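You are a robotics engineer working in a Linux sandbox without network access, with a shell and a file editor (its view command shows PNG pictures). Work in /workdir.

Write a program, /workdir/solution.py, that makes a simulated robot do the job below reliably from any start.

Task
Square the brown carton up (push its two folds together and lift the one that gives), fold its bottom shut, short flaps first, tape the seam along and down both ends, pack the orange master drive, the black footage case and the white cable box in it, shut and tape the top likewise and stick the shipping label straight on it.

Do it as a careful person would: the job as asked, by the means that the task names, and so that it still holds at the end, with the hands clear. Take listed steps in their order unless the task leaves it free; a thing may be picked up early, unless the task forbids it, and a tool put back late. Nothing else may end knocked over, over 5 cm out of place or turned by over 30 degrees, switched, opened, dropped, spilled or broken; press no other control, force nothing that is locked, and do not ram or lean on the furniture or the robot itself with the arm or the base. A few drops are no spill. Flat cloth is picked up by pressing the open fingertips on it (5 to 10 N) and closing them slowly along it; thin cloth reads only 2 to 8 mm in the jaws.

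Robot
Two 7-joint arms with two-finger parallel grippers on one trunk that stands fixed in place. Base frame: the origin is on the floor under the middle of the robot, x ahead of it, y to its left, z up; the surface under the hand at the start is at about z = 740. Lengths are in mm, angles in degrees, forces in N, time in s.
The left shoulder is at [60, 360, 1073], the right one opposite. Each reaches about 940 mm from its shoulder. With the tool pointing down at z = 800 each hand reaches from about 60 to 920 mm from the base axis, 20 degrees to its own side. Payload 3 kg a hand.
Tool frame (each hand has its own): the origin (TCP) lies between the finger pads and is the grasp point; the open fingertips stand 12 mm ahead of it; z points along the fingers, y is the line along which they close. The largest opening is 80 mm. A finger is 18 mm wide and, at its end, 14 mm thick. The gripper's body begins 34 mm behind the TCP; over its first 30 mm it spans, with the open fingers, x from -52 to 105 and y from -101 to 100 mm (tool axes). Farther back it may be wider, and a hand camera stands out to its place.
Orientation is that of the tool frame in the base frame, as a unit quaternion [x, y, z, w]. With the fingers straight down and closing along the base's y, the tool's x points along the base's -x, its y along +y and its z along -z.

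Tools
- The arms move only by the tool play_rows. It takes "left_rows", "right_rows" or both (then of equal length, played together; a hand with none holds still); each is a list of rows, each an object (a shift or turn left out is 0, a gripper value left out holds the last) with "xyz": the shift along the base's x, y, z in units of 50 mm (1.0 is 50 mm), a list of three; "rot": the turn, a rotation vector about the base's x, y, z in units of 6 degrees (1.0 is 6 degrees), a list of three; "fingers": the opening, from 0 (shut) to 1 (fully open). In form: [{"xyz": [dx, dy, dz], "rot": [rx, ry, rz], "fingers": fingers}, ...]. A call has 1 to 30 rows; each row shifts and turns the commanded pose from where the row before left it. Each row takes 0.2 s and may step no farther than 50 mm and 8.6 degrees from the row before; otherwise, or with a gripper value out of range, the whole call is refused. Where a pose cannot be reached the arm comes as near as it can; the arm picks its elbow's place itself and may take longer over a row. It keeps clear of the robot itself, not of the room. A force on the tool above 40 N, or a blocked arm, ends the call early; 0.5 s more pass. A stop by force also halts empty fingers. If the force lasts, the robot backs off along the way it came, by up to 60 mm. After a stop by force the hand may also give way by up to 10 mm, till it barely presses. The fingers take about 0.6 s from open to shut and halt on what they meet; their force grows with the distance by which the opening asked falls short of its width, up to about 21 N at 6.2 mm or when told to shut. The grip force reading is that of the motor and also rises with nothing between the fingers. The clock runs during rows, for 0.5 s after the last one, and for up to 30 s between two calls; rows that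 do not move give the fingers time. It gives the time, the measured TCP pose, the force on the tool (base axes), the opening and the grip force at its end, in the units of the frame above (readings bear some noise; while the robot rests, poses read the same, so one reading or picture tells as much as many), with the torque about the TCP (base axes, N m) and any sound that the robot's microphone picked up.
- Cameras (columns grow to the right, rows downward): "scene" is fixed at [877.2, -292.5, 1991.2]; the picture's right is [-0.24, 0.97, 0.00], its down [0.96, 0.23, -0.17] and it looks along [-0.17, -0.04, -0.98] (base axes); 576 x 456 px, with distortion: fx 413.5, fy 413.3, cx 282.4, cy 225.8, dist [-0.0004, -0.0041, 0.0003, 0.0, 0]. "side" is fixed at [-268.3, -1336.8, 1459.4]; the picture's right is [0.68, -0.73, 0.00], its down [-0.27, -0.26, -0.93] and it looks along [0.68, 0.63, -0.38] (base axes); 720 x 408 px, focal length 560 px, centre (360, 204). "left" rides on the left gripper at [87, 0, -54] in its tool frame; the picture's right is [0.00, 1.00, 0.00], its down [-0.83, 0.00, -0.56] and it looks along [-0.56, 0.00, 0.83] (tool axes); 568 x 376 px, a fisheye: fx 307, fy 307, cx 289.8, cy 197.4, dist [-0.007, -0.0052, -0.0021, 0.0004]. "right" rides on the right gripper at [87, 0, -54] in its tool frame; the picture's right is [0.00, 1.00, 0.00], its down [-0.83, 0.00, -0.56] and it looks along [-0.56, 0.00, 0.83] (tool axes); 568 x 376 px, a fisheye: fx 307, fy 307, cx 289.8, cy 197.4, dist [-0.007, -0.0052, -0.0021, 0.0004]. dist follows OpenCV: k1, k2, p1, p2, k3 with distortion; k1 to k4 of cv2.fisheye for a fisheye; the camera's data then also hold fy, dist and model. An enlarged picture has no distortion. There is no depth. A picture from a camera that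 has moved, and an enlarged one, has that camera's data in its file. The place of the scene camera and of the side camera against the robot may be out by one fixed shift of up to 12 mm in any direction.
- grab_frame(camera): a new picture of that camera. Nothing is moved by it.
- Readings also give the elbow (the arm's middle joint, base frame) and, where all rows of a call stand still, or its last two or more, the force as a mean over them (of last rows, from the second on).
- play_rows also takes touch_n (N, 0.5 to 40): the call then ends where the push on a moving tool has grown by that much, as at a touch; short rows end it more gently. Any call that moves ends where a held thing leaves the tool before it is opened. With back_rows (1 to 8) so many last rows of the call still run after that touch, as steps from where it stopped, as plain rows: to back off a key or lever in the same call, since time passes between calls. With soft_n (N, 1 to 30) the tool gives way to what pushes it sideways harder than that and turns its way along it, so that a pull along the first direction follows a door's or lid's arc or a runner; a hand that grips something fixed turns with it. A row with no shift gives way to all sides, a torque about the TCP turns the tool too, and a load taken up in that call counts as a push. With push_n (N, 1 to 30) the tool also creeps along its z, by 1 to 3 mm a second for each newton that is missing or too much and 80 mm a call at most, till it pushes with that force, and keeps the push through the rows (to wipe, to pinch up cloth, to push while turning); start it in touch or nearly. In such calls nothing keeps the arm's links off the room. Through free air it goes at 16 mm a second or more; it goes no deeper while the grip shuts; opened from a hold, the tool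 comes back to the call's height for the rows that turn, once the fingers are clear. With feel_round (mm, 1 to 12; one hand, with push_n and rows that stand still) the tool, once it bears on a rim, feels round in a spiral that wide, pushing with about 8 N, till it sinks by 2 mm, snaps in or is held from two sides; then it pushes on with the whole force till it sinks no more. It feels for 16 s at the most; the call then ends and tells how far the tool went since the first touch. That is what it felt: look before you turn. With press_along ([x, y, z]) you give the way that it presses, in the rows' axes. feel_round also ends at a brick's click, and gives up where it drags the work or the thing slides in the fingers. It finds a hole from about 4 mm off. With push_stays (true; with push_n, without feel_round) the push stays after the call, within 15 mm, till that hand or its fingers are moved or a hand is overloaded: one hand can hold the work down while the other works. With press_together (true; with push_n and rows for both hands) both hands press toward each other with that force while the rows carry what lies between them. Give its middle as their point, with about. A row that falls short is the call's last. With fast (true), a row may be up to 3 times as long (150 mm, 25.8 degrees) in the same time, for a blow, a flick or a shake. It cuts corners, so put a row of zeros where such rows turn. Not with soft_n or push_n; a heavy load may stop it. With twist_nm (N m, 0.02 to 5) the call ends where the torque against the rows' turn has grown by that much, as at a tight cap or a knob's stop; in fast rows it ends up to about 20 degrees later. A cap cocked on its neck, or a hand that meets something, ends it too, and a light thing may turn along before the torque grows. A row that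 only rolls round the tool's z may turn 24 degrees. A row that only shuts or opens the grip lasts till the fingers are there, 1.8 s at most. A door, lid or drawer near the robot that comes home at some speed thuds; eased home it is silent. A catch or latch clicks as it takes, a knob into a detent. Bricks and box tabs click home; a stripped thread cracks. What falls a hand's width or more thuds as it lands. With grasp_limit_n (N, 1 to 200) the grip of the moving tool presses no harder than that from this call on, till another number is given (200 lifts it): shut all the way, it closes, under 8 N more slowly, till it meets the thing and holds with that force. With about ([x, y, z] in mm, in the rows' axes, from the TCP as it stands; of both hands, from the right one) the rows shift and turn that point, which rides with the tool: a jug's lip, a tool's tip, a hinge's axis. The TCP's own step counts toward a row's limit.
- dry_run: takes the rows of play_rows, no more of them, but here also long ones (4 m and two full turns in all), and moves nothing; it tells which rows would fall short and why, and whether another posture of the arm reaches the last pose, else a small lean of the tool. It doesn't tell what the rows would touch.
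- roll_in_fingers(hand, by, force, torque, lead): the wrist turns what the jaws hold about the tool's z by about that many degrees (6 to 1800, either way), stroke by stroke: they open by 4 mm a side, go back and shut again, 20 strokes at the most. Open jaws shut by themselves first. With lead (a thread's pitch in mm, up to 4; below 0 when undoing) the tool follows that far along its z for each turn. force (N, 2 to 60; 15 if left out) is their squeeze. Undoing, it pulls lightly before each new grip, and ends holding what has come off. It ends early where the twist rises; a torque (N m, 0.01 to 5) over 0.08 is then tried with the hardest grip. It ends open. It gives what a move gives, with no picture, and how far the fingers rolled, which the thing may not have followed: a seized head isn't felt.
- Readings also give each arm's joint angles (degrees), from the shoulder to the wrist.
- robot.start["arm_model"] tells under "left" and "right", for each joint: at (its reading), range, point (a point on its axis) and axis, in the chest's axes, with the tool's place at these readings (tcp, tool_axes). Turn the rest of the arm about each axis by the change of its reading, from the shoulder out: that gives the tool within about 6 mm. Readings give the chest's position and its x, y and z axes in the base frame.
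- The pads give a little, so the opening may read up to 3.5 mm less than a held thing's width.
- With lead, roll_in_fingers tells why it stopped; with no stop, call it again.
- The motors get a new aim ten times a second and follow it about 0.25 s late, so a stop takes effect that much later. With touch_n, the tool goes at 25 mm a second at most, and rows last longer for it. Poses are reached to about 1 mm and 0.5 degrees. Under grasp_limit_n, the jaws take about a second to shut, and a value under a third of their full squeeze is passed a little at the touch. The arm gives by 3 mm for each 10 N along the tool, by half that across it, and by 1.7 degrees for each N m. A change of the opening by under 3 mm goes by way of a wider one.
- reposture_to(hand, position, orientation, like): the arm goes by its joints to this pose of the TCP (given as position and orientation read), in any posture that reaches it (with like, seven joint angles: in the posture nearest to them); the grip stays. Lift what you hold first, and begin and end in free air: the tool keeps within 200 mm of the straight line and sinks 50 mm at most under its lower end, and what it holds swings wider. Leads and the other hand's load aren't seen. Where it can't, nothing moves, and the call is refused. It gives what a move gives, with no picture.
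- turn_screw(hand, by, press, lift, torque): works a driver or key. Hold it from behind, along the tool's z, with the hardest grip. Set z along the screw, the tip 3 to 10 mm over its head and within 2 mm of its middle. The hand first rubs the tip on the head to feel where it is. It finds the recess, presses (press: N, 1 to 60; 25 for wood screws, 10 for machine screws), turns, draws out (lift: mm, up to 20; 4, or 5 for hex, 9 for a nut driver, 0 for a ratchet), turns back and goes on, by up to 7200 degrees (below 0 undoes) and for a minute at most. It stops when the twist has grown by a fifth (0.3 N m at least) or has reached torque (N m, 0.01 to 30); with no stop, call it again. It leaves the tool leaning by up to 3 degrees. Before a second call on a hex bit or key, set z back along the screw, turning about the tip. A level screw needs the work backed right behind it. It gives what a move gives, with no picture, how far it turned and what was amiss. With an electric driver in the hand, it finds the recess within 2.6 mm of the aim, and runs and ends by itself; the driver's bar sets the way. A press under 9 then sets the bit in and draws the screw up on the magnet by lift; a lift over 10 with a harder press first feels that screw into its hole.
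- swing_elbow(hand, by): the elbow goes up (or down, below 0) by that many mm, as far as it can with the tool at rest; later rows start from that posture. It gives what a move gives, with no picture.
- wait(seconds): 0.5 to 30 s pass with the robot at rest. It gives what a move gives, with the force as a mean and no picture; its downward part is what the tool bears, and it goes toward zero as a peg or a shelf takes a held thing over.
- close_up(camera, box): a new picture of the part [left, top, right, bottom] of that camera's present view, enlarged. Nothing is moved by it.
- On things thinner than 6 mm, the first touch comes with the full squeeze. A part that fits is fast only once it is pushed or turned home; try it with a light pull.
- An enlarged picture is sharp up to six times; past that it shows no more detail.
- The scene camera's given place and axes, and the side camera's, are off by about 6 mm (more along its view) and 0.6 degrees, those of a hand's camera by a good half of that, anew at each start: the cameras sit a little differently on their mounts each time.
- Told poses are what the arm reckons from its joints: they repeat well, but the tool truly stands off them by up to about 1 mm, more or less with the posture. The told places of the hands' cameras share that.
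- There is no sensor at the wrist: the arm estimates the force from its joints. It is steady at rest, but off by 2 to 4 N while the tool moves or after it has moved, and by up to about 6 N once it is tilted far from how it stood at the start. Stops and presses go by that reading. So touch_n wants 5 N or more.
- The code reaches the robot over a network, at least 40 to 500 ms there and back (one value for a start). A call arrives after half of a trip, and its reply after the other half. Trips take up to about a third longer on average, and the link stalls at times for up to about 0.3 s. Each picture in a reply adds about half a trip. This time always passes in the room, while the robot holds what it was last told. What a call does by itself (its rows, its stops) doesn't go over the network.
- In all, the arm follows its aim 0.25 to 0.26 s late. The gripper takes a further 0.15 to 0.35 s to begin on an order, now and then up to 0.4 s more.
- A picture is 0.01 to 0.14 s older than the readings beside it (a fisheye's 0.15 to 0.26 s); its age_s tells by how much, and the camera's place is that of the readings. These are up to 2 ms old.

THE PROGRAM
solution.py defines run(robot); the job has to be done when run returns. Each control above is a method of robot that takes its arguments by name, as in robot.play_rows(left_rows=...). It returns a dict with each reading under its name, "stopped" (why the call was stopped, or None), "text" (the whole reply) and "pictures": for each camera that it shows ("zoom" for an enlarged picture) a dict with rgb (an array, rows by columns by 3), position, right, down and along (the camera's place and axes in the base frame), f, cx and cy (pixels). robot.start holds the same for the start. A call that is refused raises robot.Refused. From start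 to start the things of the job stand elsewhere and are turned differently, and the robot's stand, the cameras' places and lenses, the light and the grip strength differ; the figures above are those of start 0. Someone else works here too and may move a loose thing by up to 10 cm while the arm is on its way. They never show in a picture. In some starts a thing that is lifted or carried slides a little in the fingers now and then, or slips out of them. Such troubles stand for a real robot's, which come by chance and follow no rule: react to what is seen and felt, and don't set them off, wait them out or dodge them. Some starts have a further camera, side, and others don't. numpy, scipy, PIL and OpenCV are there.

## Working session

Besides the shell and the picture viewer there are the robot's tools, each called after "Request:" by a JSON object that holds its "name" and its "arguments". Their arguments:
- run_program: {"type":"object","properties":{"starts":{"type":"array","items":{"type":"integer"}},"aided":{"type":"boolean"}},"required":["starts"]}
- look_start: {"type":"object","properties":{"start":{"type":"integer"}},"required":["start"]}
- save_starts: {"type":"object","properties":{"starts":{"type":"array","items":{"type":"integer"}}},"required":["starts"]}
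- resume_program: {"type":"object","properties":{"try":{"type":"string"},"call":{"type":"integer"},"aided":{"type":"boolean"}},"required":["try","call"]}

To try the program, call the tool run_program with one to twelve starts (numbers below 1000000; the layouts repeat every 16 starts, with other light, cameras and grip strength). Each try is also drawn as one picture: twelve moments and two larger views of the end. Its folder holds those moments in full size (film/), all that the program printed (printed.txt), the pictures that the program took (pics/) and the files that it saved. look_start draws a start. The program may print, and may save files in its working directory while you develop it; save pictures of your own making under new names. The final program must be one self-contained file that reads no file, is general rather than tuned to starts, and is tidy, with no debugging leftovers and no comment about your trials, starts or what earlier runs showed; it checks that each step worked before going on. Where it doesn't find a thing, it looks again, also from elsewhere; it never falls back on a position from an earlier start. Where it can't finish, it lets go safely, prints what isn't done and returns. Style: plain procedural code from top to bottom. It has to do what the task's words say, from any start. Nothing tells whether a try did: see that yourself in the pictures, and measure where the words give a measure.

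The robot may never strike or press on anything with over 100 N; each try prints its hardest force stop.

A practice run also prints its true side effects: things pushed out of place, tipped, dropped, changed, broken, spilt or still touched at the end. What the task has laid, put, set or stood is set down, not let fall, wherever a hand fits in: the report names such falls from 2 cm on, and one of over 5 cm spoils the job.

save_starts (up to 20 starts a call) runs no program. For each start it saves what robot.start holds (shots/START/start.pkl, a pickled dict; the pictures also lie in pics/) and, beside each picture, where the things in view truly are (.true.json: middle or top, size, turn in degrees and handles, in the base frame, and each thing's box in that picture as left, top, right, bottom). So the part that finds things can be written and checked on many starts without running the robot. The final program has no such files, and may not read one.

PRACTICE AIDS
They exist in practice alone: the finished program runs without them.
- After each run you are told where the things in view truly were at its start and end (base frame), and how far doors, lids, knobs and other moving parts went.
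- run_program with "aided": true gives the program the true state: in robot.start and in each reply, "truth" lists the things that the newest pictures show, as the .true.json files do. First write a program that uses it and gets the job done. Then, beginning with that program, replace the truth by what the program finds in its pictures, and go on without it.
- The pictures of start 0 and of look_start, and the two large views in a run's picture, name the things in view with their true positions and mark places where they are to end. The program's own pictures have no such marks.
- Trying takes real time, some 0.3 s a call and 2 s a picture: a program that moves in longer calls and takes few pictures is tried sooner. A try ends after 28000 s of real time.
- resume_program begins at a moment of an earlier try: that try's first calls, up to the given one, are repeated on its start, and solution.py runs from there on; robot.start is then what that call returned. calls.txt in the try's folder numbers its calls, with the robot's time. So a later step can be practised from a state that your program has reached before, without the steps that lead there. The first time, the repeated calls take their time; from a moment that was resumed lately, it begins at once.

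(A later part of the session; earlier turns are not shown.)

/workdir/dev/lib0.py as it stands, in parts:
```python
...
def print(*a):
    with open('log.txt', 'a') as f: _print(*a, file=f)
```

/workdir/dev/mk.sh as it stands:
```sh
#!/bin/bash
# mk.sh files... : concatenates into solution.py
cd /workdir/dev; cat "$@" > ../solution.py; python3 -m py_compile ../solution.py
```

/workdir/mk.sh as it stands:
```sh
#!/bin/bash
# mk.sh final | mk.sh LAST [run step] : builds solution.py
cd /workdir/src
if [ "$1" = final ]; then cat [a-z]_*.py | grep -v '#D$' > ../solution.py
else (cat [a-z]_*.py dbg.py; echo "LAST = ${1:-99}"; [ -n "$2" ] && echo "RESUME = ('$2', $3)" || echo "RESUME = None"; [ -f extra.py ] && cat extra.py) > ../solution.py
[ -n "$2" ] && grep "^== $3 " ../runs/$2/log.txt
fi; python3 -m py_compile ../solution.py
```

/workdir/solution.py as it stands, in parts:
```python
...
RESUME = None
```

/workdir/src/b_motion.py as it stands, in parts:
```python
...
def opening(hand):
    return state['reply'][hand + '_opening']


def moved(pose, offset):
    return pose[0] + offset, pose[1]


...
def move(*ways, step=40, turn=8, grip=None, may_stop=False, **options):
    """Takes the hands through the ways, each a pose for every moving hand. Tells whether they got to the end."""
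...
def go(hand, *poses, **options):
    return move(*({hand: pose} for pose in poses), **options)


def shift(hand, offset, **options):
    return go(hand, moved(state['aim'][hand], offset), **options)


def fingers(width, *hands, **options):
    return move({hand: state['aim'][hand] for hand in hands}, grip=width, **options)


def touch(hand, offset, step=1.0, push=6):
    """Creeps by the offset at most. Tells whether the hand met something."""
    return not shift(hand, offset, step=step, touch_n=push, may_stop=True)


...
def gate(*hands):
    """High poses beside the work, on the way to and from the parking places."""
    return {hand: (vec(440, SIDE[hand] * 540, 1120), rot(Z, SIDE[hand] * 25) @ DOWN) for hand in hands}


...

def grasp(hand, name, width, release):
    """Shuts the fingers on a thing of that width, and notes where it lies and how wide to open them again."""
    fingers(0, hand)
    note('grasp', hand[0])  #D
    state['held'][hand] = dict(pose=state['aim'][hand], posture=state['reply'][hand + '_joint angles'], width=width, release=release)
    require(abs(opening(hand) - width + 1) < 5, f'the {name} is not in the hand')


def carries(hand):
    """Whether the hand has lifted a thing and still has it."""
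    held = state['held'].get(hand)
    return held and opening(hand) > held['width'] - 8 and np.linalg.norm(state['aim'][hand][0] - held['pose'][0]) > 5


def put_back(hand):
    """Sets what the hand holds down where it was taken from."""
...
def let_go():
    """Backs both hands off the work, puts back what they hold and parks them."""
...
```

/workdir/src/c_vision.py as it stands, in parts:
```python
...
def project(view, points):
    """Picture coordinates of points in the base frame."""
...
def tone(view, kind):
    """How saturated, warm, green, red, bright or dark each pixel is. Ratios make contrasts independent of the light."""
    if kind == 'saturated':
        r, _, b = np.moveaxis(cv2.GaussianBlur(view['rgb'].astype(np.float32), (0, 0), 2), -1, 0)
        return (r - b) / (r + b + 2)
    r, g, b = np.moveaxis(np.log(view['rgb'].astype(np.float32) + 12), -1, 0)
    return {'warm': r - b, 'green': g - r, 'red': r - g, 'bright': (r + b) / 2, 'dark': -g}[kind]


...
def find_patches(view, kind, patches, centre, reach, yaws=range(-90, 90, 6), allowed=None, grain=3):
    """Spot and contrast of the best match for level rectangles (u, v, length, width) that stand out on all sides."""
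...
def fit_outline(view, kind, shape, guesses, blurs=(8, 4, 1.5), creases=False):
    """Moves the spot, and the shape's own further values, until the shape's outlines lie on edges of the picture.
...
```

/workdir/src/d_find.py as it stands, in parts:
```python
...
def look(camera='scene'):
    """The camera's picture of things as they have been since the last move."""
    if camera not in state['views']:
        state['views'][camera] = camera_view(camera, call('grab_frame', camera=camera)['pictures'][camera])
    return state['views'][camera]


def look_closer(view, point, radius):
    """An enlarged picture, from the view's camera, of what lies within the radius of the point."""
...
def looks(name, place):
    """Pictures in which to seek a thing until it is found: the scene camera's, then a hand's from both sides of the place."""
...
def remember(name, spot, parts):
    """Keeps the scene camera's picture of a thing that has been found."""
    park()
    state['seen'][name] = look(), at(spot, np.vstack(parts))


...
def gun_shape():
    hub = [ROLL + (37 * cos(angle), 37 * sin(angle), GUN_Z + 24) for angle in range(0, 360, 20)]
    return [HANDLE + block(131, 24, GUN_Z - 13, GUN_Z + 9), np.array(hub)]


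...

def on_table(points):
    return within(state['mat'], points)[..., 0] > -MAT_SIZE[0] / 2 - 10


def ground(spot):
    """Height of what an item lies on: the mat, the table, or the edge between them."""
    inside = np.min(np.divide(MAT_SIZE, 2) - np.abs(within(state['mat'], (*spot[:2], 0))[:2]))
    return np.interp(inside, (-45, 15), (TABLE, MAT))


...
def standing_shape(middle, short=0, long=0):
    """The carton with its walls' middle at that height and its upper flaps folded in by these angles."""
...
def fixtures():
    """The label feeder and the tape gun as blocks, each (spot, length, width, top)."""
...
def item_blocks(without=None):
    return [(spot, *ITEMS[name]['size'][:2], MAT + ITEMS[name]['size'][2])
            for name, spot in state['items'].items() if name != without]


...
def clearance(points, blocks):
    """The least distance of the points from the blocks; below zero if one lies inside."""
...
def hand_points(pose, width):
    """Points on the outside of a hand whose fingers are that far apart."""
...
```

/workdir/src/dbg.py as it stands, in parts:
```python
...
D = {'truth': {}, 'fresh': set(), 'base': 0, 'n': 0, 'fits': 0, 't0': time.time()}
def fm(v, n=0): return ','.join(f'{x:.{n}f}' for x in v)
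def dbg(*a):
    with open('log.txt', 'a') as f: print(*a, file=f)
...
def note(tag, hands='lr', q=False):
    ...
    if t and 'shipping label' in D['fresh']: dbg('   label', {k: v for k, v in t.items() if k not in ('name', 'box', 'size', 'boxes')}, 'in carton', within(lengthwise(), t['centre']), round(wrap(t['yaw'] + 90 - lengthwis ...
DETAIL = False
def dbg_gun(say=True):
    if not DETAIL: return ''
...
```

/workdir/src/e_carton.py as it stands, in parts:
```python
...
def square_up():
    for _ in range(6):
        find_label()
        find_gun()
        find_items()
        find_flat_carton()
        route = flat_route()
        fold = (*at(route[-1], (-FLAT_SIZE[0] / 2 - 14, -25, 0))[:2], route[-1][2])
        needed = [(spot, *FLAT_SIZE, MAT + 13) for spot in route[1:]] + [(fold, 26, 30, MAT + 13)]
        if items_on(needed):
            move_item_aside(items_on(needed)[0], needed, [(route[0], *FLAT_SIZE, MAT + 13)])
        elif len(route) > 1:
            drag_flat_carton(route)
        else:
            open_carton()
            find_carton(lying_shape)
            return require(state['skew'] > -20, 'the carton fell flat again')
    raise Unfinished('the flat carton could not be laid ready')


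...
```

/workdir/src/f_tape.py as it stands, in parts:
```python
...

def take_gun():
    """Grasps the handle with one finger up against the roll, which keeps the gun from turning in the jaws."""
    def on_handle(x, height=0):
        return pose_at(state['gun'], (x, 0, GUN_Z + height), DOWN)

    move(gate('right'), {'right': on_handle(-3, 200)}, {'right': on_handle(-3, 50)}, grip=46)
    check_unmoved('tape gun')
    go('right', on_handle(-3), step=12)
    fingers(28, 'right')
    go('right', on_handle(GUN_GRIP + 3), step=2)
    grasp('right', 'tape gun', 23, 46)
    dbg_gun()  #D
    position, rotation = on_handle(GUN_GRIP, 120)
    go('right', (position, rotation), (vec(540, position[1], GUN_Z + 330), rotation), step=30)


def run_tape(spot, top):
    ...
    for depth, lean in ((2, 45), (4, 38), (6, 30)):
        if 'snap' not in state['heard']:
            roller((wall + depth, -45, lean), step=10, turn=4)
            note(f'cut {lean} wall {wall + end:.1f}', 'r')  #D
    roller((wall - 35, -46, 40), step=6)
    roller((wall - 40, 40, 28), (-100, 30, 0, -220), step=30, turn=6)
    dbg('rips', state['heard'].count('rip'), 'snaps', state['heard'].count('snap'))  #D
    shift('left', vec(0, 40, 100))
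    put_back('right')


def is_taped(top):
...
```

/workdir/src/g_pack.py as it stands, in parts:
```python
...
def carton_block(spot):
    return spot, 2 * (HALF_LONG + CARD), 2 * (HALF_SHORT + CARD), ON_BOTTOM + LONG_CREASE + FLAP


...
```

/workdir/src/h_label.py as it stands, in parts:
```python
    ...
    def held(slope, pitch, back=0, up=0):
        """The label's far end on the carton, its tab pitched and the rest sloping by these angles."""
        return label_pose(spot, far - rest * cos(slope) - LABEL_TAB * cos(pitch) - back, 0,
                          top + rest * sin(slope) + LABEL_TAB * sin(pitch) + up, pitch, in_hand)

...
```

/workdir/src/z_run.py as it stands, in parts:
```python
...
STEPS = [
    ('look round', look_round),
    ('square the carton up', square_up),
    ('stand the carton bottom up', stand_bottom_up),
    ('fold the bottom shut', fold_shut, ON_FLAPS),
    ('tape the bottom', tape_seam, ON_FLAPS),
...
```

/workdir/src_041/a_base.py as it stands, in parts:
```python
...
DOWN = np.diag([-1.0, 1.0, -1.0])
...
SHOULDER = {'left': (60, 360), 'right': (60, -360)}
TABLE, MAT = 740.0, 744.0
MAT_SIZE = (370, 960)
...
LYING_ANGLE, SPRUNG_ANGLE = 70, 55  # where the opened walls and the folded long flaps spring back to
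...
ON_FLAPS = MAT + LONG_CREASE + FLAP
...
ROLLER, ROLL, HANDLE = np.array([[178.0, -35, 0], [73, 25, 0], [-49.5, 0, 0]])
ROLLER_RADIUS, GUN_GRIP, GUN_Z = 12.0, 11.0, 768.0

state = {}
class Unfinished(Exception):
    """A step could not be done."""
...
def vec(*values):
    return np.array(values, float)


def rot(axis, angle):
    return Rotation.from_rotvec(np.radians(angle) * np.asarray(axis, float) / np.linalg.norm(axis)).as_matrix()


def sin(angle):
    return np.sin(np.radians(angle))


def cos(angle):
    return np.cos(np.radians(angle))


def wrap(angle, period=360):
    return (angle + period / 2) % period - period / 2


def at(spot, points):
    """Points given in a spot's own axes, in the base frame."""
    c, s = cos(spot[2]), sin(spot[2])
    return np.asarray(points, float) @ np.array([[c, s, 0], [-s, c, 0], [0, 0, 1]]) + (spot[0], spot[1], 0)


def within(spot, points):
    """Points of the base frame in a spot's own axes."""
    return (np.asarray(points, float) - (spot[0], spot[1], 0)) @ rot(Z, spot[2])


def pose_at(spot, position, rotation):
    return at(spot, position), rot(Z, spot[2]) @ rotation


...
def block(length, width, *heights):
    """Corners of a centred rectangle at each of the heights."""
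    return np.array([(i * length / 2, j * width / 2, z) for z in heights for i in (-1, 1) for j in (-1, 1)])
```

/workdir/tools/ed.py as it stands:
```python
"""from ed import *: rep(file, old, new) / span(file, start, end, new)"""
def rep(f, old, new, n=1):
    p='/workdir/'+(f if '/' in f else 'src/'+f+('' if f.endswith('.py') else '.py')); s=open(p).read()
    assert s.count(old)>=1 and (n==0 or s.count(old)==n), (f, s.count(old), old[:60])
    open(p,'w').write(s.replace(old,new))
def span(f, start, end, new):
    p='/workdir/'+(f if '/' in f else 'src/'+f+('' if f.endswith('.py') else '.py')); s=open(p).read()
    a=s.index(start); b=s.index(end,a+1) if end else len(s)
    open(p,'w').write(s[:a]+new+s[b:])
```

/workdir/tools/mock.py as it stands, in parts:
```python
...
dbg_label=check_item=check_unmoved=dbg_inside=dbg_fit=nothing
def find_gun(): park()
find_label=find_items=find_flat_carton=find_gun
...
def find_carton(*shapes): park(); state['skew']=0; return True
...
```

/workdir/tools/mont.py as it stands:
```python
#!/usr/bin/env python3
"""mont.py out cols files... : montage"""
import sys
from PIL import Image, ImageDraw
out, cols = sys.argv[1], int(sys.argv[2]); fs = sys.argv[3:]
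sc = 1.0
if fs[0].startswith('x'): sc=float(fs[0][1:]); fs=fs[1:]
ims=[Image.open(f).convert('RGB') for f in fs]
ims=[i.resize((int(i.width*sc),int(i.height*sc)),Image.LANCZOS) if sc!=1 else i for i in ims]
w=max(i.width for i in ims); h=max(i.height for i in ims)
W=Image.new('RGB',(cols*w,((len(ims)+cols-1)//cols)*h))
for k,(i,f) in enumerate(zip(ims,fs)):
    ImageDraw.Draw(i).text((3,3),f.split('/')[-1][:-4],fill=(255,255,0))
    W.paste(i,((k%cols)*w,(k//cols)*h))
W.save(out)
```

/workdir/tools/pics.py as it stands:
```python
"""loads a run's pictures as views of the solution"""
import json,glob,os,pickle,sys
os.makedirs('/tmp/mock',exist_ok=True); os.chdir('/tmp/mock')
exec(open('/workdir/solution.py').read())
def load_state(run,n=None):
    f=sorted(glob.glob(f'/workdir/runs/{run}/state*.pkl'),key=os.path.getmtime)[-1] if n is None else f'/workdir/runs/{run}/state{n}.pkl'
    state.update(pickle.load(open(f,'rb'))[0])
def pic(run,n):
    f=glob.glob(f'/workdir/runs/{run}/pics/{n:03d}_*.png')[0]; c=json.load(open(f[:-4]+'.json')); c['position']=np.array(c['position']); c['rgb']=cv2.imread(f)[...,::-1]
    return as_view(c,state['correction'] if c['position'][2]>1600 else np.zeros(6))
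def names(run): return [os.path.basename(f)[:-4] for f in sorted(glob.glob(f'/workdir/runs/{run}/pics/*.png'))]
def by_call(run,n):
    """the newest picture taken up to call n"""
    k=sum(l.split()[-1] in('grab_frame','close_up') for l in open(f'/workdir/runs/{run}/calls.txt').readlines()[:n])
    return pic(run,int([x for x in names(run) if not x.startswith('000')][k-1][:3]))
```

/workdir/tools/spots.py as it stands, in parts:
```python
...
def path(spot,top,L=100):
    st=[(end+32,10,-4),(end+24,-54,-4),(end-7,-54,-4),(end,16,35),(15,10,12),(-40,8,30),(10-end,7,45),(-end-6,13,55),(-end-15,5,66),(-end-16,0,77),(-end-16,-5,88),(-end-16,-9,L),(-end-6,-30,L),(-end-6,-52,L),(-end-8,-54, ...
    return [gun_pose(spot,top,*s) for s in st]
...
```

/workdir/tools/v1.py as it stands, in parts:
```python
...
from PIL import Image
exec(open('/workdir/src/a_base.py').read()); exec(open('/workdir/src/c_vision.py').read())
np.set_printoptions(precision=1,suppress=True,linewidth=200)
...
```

View /workdir/pics/m.png

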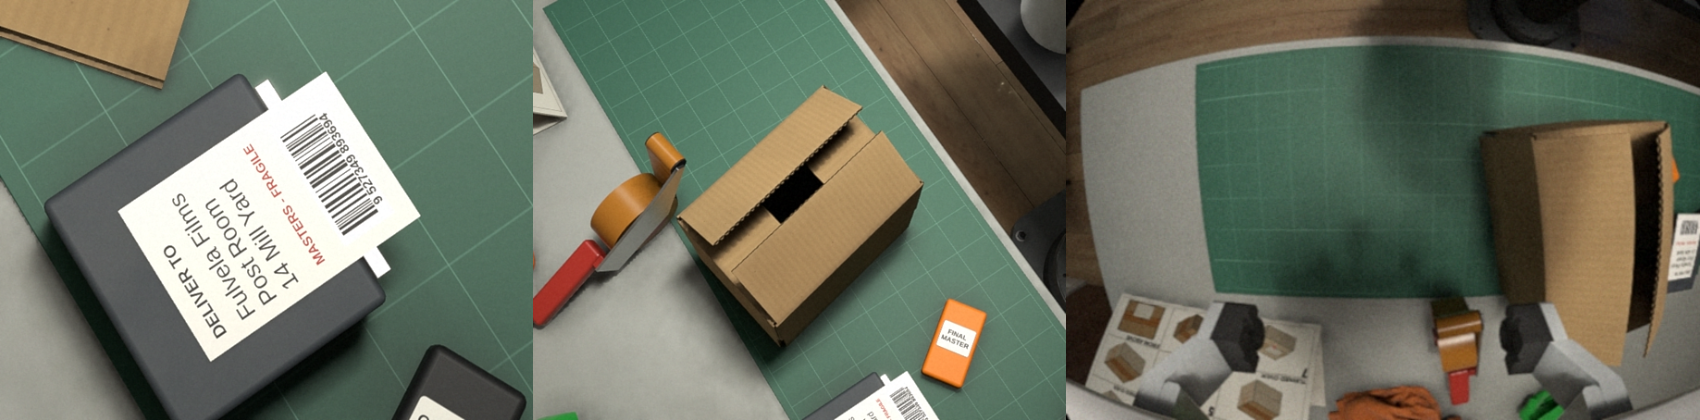

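```bash
cd /workdir && PYTHONPATH=tools:$PYTHONPATH python3 - <<'EOF'
from ed import *
rep('a_base',"ROLLER_RADIUS, GUN_GRIP, GUN_Z = 12.0, 11.0, 768.0\n","""ROLLER_RADIUS, ROLL_RADIUS, ROLL_WIDTH, GUN_GRIP, GUN_Z = 12.0, 54.0, 50.0, 11.0, 768.0
READY, ON_EDGE, UPSIDE_DOWN = 0, -90, 180  # how far the lying gun is rolled about its handle
EDGE_PITCH = 19
""")
span('d_find','def find_gun():','def on_table','''def gun_body(stance):
    """The gun's handle and roll as it lies that way up."""
    turn = rot(Y, EDGE_PITCH * sin(stance)) @ rot(X, stance)
    roll = np.array([ROLL + (ROLL_RADIUS * cos(angle), ROLL_RADIUS * sin(angle), s * ROLL_WIDTH / 2)
                     for angle in range(0, 360, 20) for s in (-1, 1)]) @ turn.T
    return [part + (MAT - roll[:, 2].min()) * Z for part in ((HANDLE + block(131, 24, -14, 12)) @ turn.T, roll)]


def find_gun():
    """Finds the tape gun, and tells which way up it lies."""
    dropped = 'tape gun' in state['lifted']
    place = at(state['mat'], (0, -280, GUN_Z))
    for view in looks('tape gun', place):
        handle, contrast = find_patches(view, 'red', [(0, 0, 131, 27)], place, 560 if dropped else 330, allowed=on_table)
        if contrast > 0.3:
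            view, stance = look_closer(view, at(handle, GUN_Z * Z), 190), READY
            guesses = [(*at((*handle[:2], yaw), -HANDLE)[:2], yaw) for yaw in handle[2] + vec(-4, 0, 4, 176, 180, 184)]
            spot, contrast = fit_outline(view, 'red', gun_shape, guesses, (6, 3, 1.5))
            if dropped:
                fits = {way: fit_outline(view, 'red', lambda: gun_body(way), guesses, (6, 3)) for way in (READY, ON_EDGE, UPSIDE_DOWN)}
                dbg(f"[{D['n']}] gun c{contrast:.2f}", *(f'{k}:{fm(v[0])} c{v[1]:.2f}' for k, v in fits.items()), dbg_true('red tape gun'))  #D
                stance = max(fits, key=lambda way: fits[way][1])
                if stance != READY:
                    spot, contrast = fits[stance]
            if contrast > 0.17:
                state['gun'] = vec(*spot[:2], wrap(spot[2]))
                remember('tape gun', spot, gun_shape())
                return stance


''')
rep('d_find',"    return within(state['mat'], points)[..., 0] > -MAT_SIZE[0] / 2 - 10","    return np.abs(within(state['mat'], points)[..., 0] - 100) < MAT_SIZE[0] / 2 + 110")
rep('b_motion','''def grasp(hand, name, width, release):''','''def grasp(hand, name, width, release, **options):''')
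rep('b_motion',"    fingers(0, hand)\n    note('grasp'","    fingers(0, hand, **options)\n    note('grasp'")
rep('f_tape','def take_gun():','''def fetch_gun(stance):
    """Carries a dropped gun back to its place. One that stands on edge is taken by the roll and tipped over there."""
    start, end = state['gun'], state['gun place']
    blocks = fixtures()[:2] + item_blocks() + [carton_block(state['carton'])]
    centre, back, width, leans = GUN_Z * Z, 0, 23, (0, -10, 10)
    if stance == ON_EDGE:
        centre, back, width, leans = gun_body(stance)[1].mean(0), ROLL_RADIUS - 22, ROLL_WIDTH + 2, range(-30, 31, 15)
        yaw = end[2] + EDGE_PITCH
        end = vec(*at((*at(end, ROLL)[:2], yaw), (-centre[0], ROLL_RADIUS + ROLL_WIDTH / 2, 0))[:2], yaw)

    def hold(spot, turn, lean, tilt=0):
        rotation, pivot = rot(Y, lean) @ rot(Z, turn) @ DOWN, vec(0, -ROLL_WIDTH / 2, MAT)
        position = pivot + rot(X, tilt) @ (centre - back * rotation[:, 2] - pivot) + (ground(spot) - MAT) * Z
        return pose_at(spot, position, rot(X, tilt) @ rotation)

    def merit(how):
        position, rotation = hold(start, *how)
        stretch = np.linalg.norm((position - 210 * rotation[:, 2])[:2] - SHOULDER['right'])
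        return (min(clearance(hand_points((position, rotation), width + 26), blocks), 12) - max(stretch - 740, 0) / 3
                - max(abs(wrap(start[2] + how[0] + 15)) - 130, 0) - abs(how[1]) / 10 - abs(how[0]) / 90)

    turn, lean = max(((turn, lean) for turn in (0, -180) for lean in leans), key=merit)
    dbg('fetch', stance, turn, lean, round(merit((turn, lean))))  #D
    start = vec(*start[:2], wrap(start[2] + turn + 15) - 15 - turn)
    first, last = hold(start, turn, lean), hold(end, turn, lean, -45 * sin(stance))
    way = [hold(spot, turn, lean) for spot in np.linspace(start, end, 5)]
    way = [(vec(*position[:2], 1030 + 2.5 * back), rotation) for position, rotation in way]
    move(gate('right'), step=49, grip=width + 26)
    go('right', (vec(500, -520, 1120), rot(Z, (start[2] + turn) / 2) @ DOWN), way[0], may_stop=True)
    go('right', moved(first, 50 * Z))
    go('right', first, step=10)
    grasp('right', 'tape gun', width, width + 26)
    go('right', way[0], step=25, may_stop=True)
    go('right', *way[1:], moved(last, 150 * Z), moved(last, 20 * Z), step=25, turn=6)
    touch('right', -20 * Z, step=1.5)
    note('set', 'r', q=True)  #D
    fingers(width + 26, 'right')
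    del state['held']['right']
    go('right', moved(last, -45 * last[1][:, 2]), step=5)
    shift('right', 200 * Z)


def flip_gun():
    """Lets the upturned gun hang from the end of its handle, turns it round and lays it down on its other side."""
    length = ROLLER[0] + ROLLER_RADIUS + 100

    def hold(angle, yaw, lift=0):
        position = vec(length * (1 - cos(angle)) - 100, 0, MAT + lift + length * sin(angle) + (GUN_Z - MAT) * cos(angle))
        return pose_at(state['gun'], position, rot(Y, -0.3 * angle) @ rot(Z, yaw) @ DOWN)

    move(gate('right'), *({'right': hold(0, *stage)} for stage in ((-90, 330), (-180, 280), (-180, 50))), grip=46)
    go('right', hold(0, -180), step=10)
    fingers(0, 'right', grasp_limit_n=9)
    note('end', 'r', q=True)  #D
    go('right', *(hold(angle, -180) for angle in range(15, 91, 15)), hold(90, -180, 30), step=15)
    note('hangs', 'r', q=True); dbg_side()  #D
    go('right', hold(90, -90, 30), hold(90, 0, 30), hold(90, 0, 20), step=10)
    touch('right', -22 * Z, step=1.5, push=5)
    note('stands', 'r', q=True); dbg_side()  #D
    go('right', *(hold(angle, 0) for angle in range(80, -1, -10)), step=12)
    note('lies', 'r', q=True)  #D
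    fingers(46, 'right', grasp_limit_n=200)
    shift('right', 200 * Z)


def ready_gun():
    """Finds the tape gun. If it was dropped, lays it as it lay before."""
    for _ in range(6):
        stance = find_gun()
        if 'tape gun' not in state['lifted']:
            state['gun place'] = state['gun']
        offset = state['gun'] - state['gun place']
        if stance == ON_EDGE or np.linalg.norm(offset[:2]) > 25 or abs(wrap(offset[2])) > 10:
            fetch_gun(stance)
        elif stance == UPSIDE_DOWN:
            flip_gun()
        else:
            return state['lifted'].discard('tape gun')
    raise Unfinished('the tape gun could not be laid ready')


def take_gun():''')
rep('f_tape',"    dbg_gun()  #D\n    position, rotation = on_handle(GUN_GRIP, 120)\n","""    state['held']['right']['pose'] = pose_at(state['gun place'], (GUN_GRIP - 1, 0, GUN_Z), DOWN)
    state['lifted'].add('tape gun')
    dbg_gun()  #D
    position, rotation = on_handle(GUN_GRIP, 120)
""")
rep('f_tape',"    find_gun()\n    if 'tape' in","    ready_gun()\n    if 'tape' in")
rep('f_tape',"    put_back('right')\n","    put_back('right')\n    state['lifted'].discard('tape gun')\n")
rep('b_motion','''def grasp(hand, name, width, release, **options):''','''def grasp(hand, name, width, release):''')
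rep('b_motion',"    fingers(0, hand, **options)\n    note('grasp'","    fingers(0, hand, grasp_limit_n=200)\n    note('grasp'")
rep('dbg',"DETAIL = False\n","""def dbg_true(name):
    t = D['truth'].get(name) if name in D['fresh'] else None
    return f"true {fm(t['centre'])} yaw {t.get('yaw')} tilt {t.get('tilt')}" if t else ''
def dbg_side():
    if 'side' in D.setdefault('cams', state['robot'].start.get('pictures', {})) or RESUME:
        try: v = look('side'); cv2.imwrite(f"side{D['n']:03d}.jpg", look_closer(v, vec(620, -450, 880), 300)['rgb'][..., ::-1])
        except state['robot'].Refused: pass
DETAIL = False
""")
EOF
cat > src/extra.py <<'EOF'
def drop_test(kind):
    ready_gun(); take_gun()
    p = vec(*state['gun'][:2], 0)
    if kind == 'mirror':
        go('right', (p + (0, 0, 1000), rot(X, 80) @ DOWN), (p + (0, -10, 850), rot(X, 130) @ DOWN), may_stop=True)
    else:
        axes = np.column_stack([-Z, X, -Y])
        go('right', (p + (-80, 30, 1060), axes @ DOWN), may_stop=True)
    note('drop', 'r', q=True); fingers(80, 'right', may_stop=True); let_go(); dbg_side()
def tape_test(middle):
    find_carton(standing_shape(middle, 90, SPRUNG_ANGLE))
    while KINDS:
        drop_test(KINDS.pop(0))
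    ready_gun(); dbg_side()
KINDS = ['edge', 'mirror']
STEPS[4] = ('test', tape_test, ON_FLAPS)
EOF
ls runs/041_start*/pics/000_side.png; ./mk.sh 4 041_start31 4
```

```text
runs/041_start16/pics/000_side.png
runs/041_start23/pics/000_side.png
runs/041_start25/pics/000_side.png
runs/041_start27/pics/000_side.png
runs/041_start28/pics/000_side.png
runs/041_start29/pics/000_side.png
runs/041_start30/pics/000_side.png
runs/041_start31/pics/000_side.png
runs/041_start33/pics/000_side.png
runs/041_start35/pics/000_side.png
runs/041_start40/pics/000_side.png
runs/041_start42/pics/000_side.png
== 4 tape the bottom [call 112] t=243.9 real=249
```

Request:
{"name": "resume_program", "arguments": {"try": "041_start31", "call": 112, "aided": true}}

```text
start 31: the program ran to its end; ended at 282 s after 23 calls; force stops 2, the hardest at 40 N; side effects: parcel gun is still touched; picture: runs/044_start31/film.png
truly, at the start (base frame, mm): brown carton middle [580.0, -135.0, 746.0], turned -90.0 degrees; orange master drive middle [473.0, 257.0, 755.0], turned 100.0 degrees; brown carton inside top [535.0, -135.0, 832.0], turned -90.0 degrees; black footage case middle [466.0, 38.0, 756.0], turned -88.0 degrees; white cable box middle [635.0, 266.0, 760.0], turned -126.0 degrees; shipping label middle [685.0, 90.0, 819.0], turned -90.0 degrees; brown carton back wall middle [580.0, -305.0, 756.0], turned to 178.0 degrees (shut 90.0, open 0.0); green packing mat middle [595.0, -220.0, 742.0], turned -90.0 degrees; brown carton back bottom flap middle [486.0, -305.0, 756.0], turned to 0.0 degrees (shut 90.0, open 0.0); brown carton right wall middle [580.0, -340.0, 749.0], turned to 2.0 degrees (shut 90.0, open 0.0); brown carton back top flap middle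 [674.0, -305.0, 756.0], turned to 0.0 degrees (shut 90.0, open 0.0); brown carton right bottom flap middle [490.0, -340.0, 749.0], turned to -0.0 degrees (shut 90.0, open 0.0); brown carton left wall middle [580.0, -100.0, 753.0], turned to 2.0 degrees (shut 90.0, open 0.0); brown carton front bottom flap middle [486.0, -135.0, 746.0], turned to 0.0 degrees (shut 90.0, open 0.0); brown carton left bottom flap middle [490.0, -100.0, 753.0], turned to 0.0 degrees (shut 90.0, open 0.0); brown carton front top flap middle [674.0, -135.0, 746.0], turned to 0.0 degrees (shut 90.0, open 0.0)
truly, at the end (base frame, mm): brown carton middle [608.0, -357.0, 880.0], turned 14.0 degrees; orange master drive middle [473.0, 257.0, 755.0], turned 100.0 degrees; brown carton inside top [587.0, -273.0, 925.0], turned 14.0 degrees; black footage case middle [466.0, 38.0, 756.0], turned -88.0 degrees; white cable box middle [635.0, 267.0, 760.0], turned -126.0 degrees; shipping label middle [685.0, 90.0, 819.0], turned -90.0 degrees; red tape gun middle [603.0, -565.0, 793.0], turned -176.0 degrees; brown carton front top flap middle [608.0, -356.0, 787.0], turned to 0.4 degrees (shut 90.0, open 0.0); brown carton front bottom flap middle [600.0, -326.0, 960.0], turned to 47.7 degrees (shut 90.0, open 0.0); brown carton left wall middle [472.0, -302.0, 880.0], turned to 87.7 degrees (shut 90.0, open 0.0); brown carton left bottom flap middle [514.0, -293.0, 927.0], turned to 90.9 degrees (shut 90.0, open 0.0); brown carton left top flap middle [472.0, -302.0, 791.0], turned to 0.0 degrees (shut 90.0, open 0.0); brown carton right bottom flap middle [666.0, -251.0, 926.0], turned to 91.4 degrees (shut 90.0, open 0.0); brown carton right wall middle [708.0, -241.0, 880.0], turned to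 87.7 degrees (shut 90.0, open 0.0); brown carton back bottom flap middle [579.0, -218.0, 960.0], turned to 47.4 degrees (shut 90.0, open 0.0); green packing mat middle [595.0, -220.0, 742.0], turned -90.0 degrees
truly, parts that move: brown carton back wall turns from 90 (shut) to 0 (open) degrees: 178 at the start, 47.5 to 178 on the way, 92.3 at the end; brown carton back bottom flap turns from 90 (shut) to 0 (open) degrees: 0 at the start, 0 to 89 on the way, 47.4 at the end; brown carton right wall turns from 90 (shut) to 0 (open) degrees: 2 at the start, 2 to 132.5 on the way, 87.7 at the end; brown carton back top flap turns from 90 (shut) to 0 (open) degrees: 0 at the start, 0 to 1.4 on the way, 1.4 at the end; brown carton right bottom flap turns from 90 (shut) to 0 (open) degrees: -0 at the start, -0 to 165 on the way, 91.4 at the end; brown carton left wall turns from 90 (shut) to 0 (open) degrees: 2 at the start, 2 to 132.5 on the way, 87.7 at the end; brown carton front bottom flap turns from 90 (shut) to 0 (open) degrees: 0 at the start, 0 to 89.3 on the way, 47.7 at the end; brown carton left bottom flap turns from 90 (shut) to 0 (open) degrees: 0 at the start, 0 to 163.3 on the way, 90.9 at the end
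Could not test: stopped in row 8 (right hand): the force on the tool passed its limit at 40 N (the readings are from after the stop); the commanded pose is now the measured one
Could not let go: stopped in row 8 (right hand): the force on the tool passed its limit at 40 N (the readings are from after the stop); the commanded pose is now the measured one
Not done: test; turn the carton over; pack the orange master drive; pack the black footage case; pack the white cable box; fold the top shut; tape the top; stick the label on
```

```bash
cd /workdir && cat > tools/new.sh <<'EOF'
#!/bin/bash
# new.sh : compact log of the newest try, and its side*.jpg in pics/m.png
cd /workdir; d=$(ls -d runs/* | sort -V | tail -1); echo $d
grep -v SHIFTED $d/log.txt | sed -E 's/ (bb|bt|fb|ft|lb|lt|rb|rt|rw)-?[0-9]+//g; s/; the commanded pose.*//' | cut -c1-${1:-200}
ls $d/side*.jpg >/dev/null 2>&1 && python3 tools/mont.py pics/m.png 4 x0.55 $d/side*.jpg; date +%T
EOF
chmod +x tools/new.sh; tools/new.sh
```

```text
runs/044_start31
== 4 test [call 112] t=243.9 real=364
[113] carton 590.2,-273.5,14.1,1.7 c0.28 yaw 14.0 
[120] grasp |r 584,-590,769 F-1,1,4 o22 
[122] drop |r 490,-564,1060 F3,1,-2 o22 q-57,27,11,105,52,121,40 
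   [123] extra {'heard': 'thud'}
   [128] STOP stopped in row 8 (right hand): the force on the tool passed its limit at 40 N (the readings are from after the stop); th
RETRY [128] Unfinished('stopped in row 8 (right hand): the force on the tool passed its limit at 40 N (the readings are from after the stop)
[128] then |l 150,740,1170 F-1,0,0 q-75,-31,-1,134,-1,76,-1 |r 581,-590,870 F-1,-1,2 q-25,21,1,123,-1,36,-34 
   [134] STOP stopped in row 8 (right hand): the force on the tool passed its limit at 40 N (the readings are from after the stop); th
RETRY [134] Unfinished('stopped in row 8 (right hand): the force on the tool passed its limit at 40 N (the readings are from after the stop)
[134] then |l 150,740,1220 F0,0,1 q-74,-30,-2,127,-1,84,-1 |r 582,-591,869 F-0,1,3 q-24,21,-0,123,0,36,-35 
21:53:45
```

View /workdir/pics/m.png

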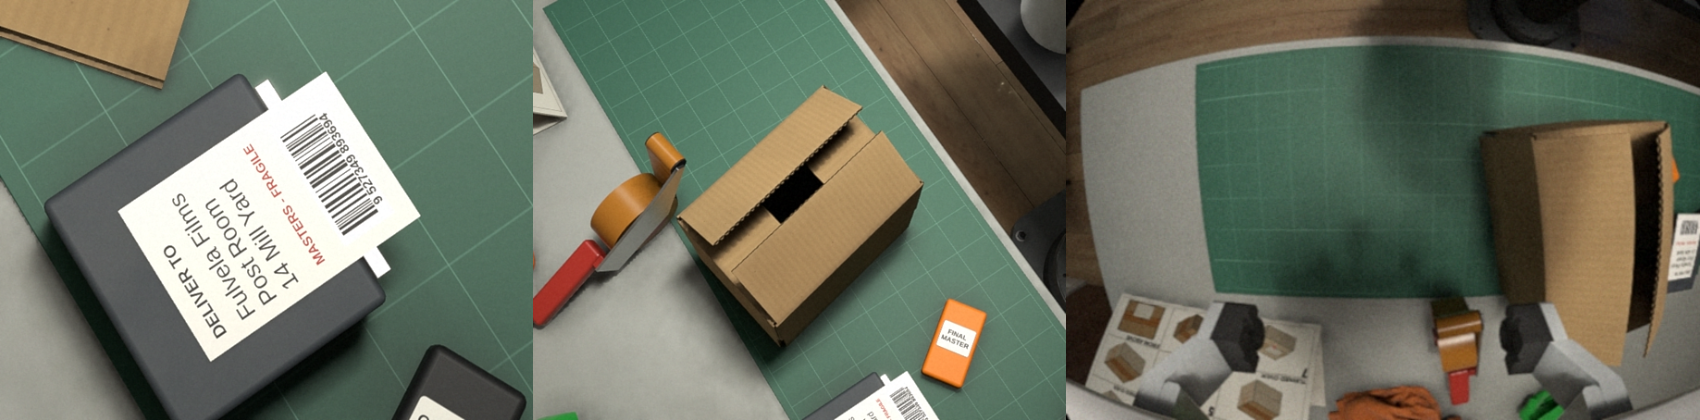

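```bash
cd /workdir && PYTHONPATH=tools:$PYTHONPATH python3 - <<'EOF'
from ed import *
rep('b_motion',"opening(hand) > held['width'] - 8 and","abs(opening(hand) - held['width']) < 8 and")
EOF
./mk.sh 4 041_start31 4
```

```text
== 4 tape the bottom [call 112] t=243.9 real=249
```

Request:
{"name": "resume_program", "arguments": {"try": "041_start31", "call": 112, "aided": true}}

```text
start 31: the program ran to its end; ended at 378 s after 70 calls; force stops 0; side effects: none; picture: runs/045_start31/film.png
truly, at the start (base frame, mm): brown carton middle [580.0, -135.0, 746.0], turned -90.0 degrees; orange master drive middle [473.0, 257.0, 755.0], turned 100.0 degrees; brown carton inside top [535.0, -135.0, 832.0], turned -90.0 degrees; black footage case middle [466.0, 38.0, 756.0], turned -88.0 degrees; white cable box middle [635.0, 266.0, 760.0], turned -126.0 degrees; shipping label middle [685.0, 90.0, 819.0], turned -90.0 degrees; brown carton back wall middle [580.0, -305.0, 756.0], turned to 178.0 degrees (shut 90.0, open 0.0); green packing mat middle [595.0, -220.0, 742.0], turned -90.0 degrees; brown carton back bottom flap middle [486.0, -305.0, 756.0], turned to 0.0 degrees (shut 90.0, open 0.0); brown carton right wall middle [580.0, -340.0, 749.0], turned to 2.0 degrees (shut 90.0, open 0.0); brown carton back top flap middle [674.0, -305.0, 756.0], turned to 0.0 degrees (shut 90.0, open 0.0); brown carton right bottom flap middle [490.0, -340.0, 749.0], turned to -0.0 degrees (shut 90.0, open 0.0); brown carton left wall middle [580.0, -100.0, 753.0], turned to 2.0 degrees (shut 90.0, open 0.0); brown carton front bottom flap middle [486.0, -135.0, 746.0], turned to 0.0 degrees (shut 90.0, open 0.0); brown carton left bottom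 flap middle [490.0, -100.0, 753.0], turned to 0.0 degrees (shut 90.0, open 0.0); brown carton front top flap middle [674.0, -135.0, 746.0], turned to 0.0 degrees (shut 90.0, open 0.0)
truly, at the end (base frame, mm): brown carton middle [608.0, -357.0, 880.0], turned 14.0 degrees; orange master drive middle [473.0, 257.0, 755.0], turned 100.0 degrees; black footage case middle [466.0, 38.0, 756.0], turned -88.0 degrees; white cable box middle [635.0, 267.0, 760.0], turned -126.0 degrees; shipping label middle [685.0, 90.0, 819.0], turned -90.0 degrees
truly, parts that move: brown carton back wall turns from 90 (shut) to 0 (open) degrees: 178 at the start, 92.3 to 178 on the way, 92.3 at the end; brown carton back bottom flap turns from 90 (shut) to 0 (open) degrees: 0 at the start, 0 to 47.4 on the way, 47.4 at the end; brown carton right wall turns from 90 (shut) to 0 (open) degrees: 2 at the start, 2 to 2 on the way, 2 at the end; brown carton back top flap turns from 90 (shut) to 0 (open) degrees: 0 at the start, 0 to 1.4 on the way, 1.4 at the end; brown carton right bottom flap turns from 90 (shut) to 0 (open) degrees: -0 at the start, -0 to 91.4 on the way, 91.4 at the end; brown carton left wall turns from 90 (shut) to 0 (open) degrees: 2 at the start, 2 to 87.7 on the way, 87.7 at the end; brown carton front bottom flap turns from 90 (shut) to 0 (open) degrees: 0 at the start, 0 to 47.7 on the way, 47.7 at the end; brown carton left bottom flap turns from 90 (shut) to 0 (open) degrees: 0 at the start, 0 to 90.9 on the way, 90.9 at the end
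Could not test: the tape gun is not in the hand
```

```bash
cd /workdir && tools/new.sh
```

```text
runs/045_start31
== 4 test [call 112] t=243.9 real=0
[113] carton 590.2,-273.5,14.1,1.8 c0.28 yaw 14.0 
[120] grasp |r 585,-591,768 F0,0,0 o22 
[122] drop |r 491,-564,1060 F4,0,-3 o22 q-57,27,11,105,52,121,40 
   [123] extra {'heard': 'thud'}
[134] gun c0.11 0:685,-607,193 c0.21 -90:749,-573,25 c0.19 180:751,-590,14 c0.19 
   LOOK AGAIN tape gun
   LOOK AGAIN tape gun
[139] gun c0.08 0:752,-590,5 c0.17 -90:738,-575,17 c0.18 180:656,-625,213 c0.13 true 658,-580,792 yaw 175.0 tilt 90
fetch -90 0 -15 10
[147] grasp |r 804,-554,829 F0,-0,0 
RETRY [147] Unfinished('the tape gun is not in the hand') require:113 < grasp:222 < fetch_gun:1051 < ready_gun:1093 < drop_test:1652 < tape_test:1663 < succeeds:1528
[147] then |l 150,740,1120 F0,0,0 q-76,-30,-1,141,-0,69,-1 |r 804,-554,829 F0,-0,0 q-31,53,20,81,-11,36,-29 
[157] carton 590.2,-273.5,14.1,1.7 c0.28 yaw 14.0 
[158] gun c0.11 0:685,-607,193 c0.21 -90:749,-573,25 c0.18 180:751,-590,14 c0.19 
   LOOK AGAIN tape gun
[161] gun c0.11 0:694,-577,169 c0.14 -90:717,-588,176 c0.23 180:706,-588,177 c0.15 true 658,-580,792 yaw 175.0 tilt 90
fetch -90 -180 0 10
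[169] grasp |r 640,-582,830 F-1,-0,1 o54 
[173] set |r 631,-545,823 F1,2,-4 o54 q10,70,-59,74,66,112,98 
[180] gun c0.34 0:584,-574,16 c0.39 -90:571,-553,34 c0.30 180:583,-571,19 c0.25 
== 5 turn the carton over [call 182] t=376.0 real=241
21:58:37
```

View /workdir/pics/m.png

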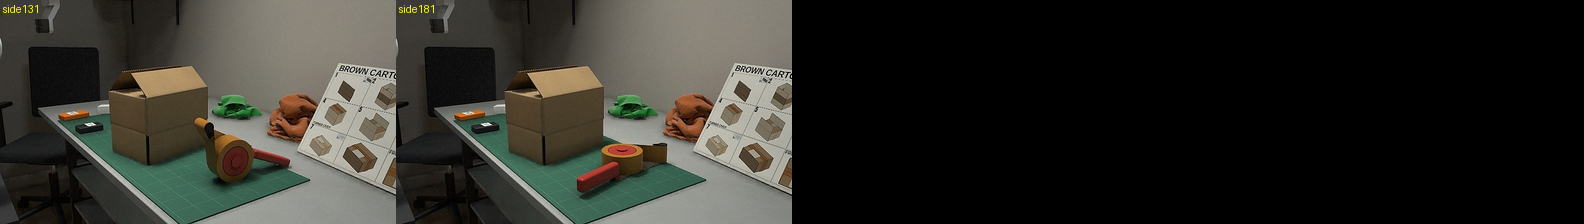

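```bash
cd /workdir; PYTHONPATH=tools:$PYTHONPATH python3 - <<'EOF'
from ed import *
rep('c_vision',"'red': r - g,","'red': r - g, 'crimson': r - 2 * g + b,")
rep('c_vision',"green, red, bright or dark each pixel is. Ratios make contrasts independent of the light.","green and so on each pixel is. Ratios make contrasts independent of the light.")
rep('d_find',"find_patches(view, 'red', [(0, 0, 131, 27)]","find_patches(view, 'crimson', [(0, 0, 131, 27)]")
rep('d_find',"at(handle, GUN_Z * Z), 190), READY","at(handle, GUN_Z * Z), 200), READY")
EOF
./mk.sh 4; cat > tools/guns.py <<'EOF'
"""guns.py run:scenecall:zoomcall ..."""
import sys; sys.path.insert(0,'/workdir/tools')
from pics import *
tiles=[]
for a in sys.argv[1:]:
    run,i,j=a.split(':'); load_state(run); view=by_call(run,int(i)); z=by_call(run,int(j))
    handle,c=find_patches(view,'crimson',[(0,0,131,27)],at(state['mat'],(0,-280,GUN_Z)),560,allowed=on_table)
    guesses=[(*at((*handle[:2],yaw),-HANDLE)[:2],yaw) for yaw in handle[2]+vec(-4,0,4,176,180,184)]
    print(a,fm(handle),round(c,2))
    for kind in('red','warm'):
        fits={w:fit_outline(z,kind,lambda:gun_body(w),guesses,(6,3)) for w in(0,-90,180)}
        print('  ',kind,*(f'{k}:{fm(v[0])} c{v[1]:.2f}' for k,v in fits.items()))
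    w=max(fits,key=lambda w:fits[w][1]); im=np.ascontiguousarray(z['rgb'][...,::-1])
    for p in gun_body(w): cv2.polylines(im,[cv2.convexHull(project(z,at(fits[w][0],p)).astype(np.int32))],True,(255,255,0),1)
    tiles.append(cv2.resize(im,(round(330*im.shape[1]/im.shape[0]),330)))
cv2.imwrite('/workdir/pics/m.png',np.hstack(tiles))
EOF
python3 tools/guns.py 045_start31:133:134 045_start31:160:161 045_start31:179:180 040_start25:196:197
```

```text
Traceback (most recent call last):
  File "/workdir/tools/guns.py", line 6, in <module>
    run,i,j=a.split(':'); load_state(run); view=by_call(run,int(i)); z=by_call(run,int(j))
                                                ~~~~~~~^^^^^^^^^^^^
  File "/workdir/tools/pics.py", line 15, in by_call
    return pic(run,int([x for x in names(run) if not x.startswith('000')][k-1][:3]))
                       ~~~~~~~~~~~~~~~~~~~~~~~~~~~~~~~~~~~~~~~~~~~~~~~~~~^^^^^
IndexError: list index out of range
```

View /workdir/pics/m.png

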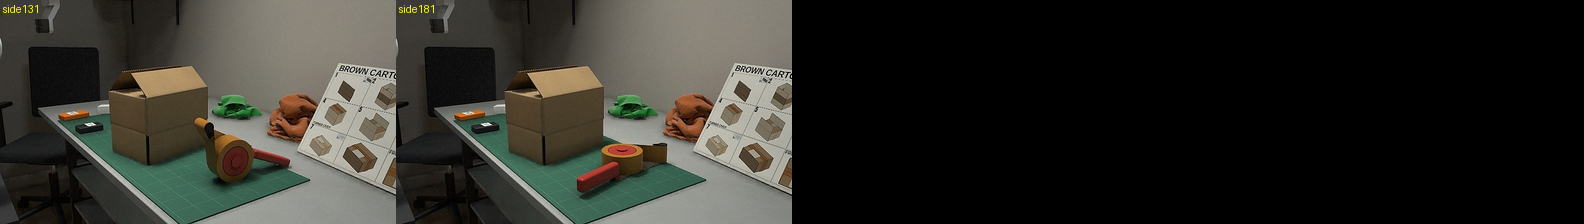

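```bash
cd /workdir && sed -i 's/readlines()\[:n\])/readlines()[n:])/; s/\]\[k-1\]\[:3\]/][-k-1][:3]/' tools/pics.py && python3 tools/guns.py 045_start31:133:134 045_start31:160:161 045_start31:179:180 040_start25:196:197 || rm pics/m.png
```

```text
045_start31:133:134 740,-595,12 0.42
   red 0:685,-607,193 c0.21 -90:686,-609,194 c0.16 180:686,-610,196 c0.23
   warm 0:688,-611,197 c0.24 -90:687,-611,197 c0.17 180:688,-609,196 c0.25
045_start31:160:161 733,-585,-12 0.34
   red 0:676,-577,172 c0.14 -90:776,-586,1 c0.15 180:804,-587,1 c0.27
   warm 0:677,-577,172 c0.18 -90:770,-598,-19 c0.21 180:778,-597,-16 c0.26
045_start31:179:180 536,-589,12 0.76
   red 0:584,-574,16 c0.39 -90:576,-563,24 c0.24 180:584,-571,19 c0.27
   warm 0:585,-575,16 c0.46 -90:581,-572,17 c0.20 180:585,-575,15 c0.28
040_start25:196:197 886,-394,18 0.65
   red 0:842,-409,198 c0.21 -90:844,-407,200 c0.17 180:842,-409,199 c0.24
   warm 0:843,-417,206 c0.26 -90:929,-372,20 c0.20 180:845,-416,207 c0.32
```

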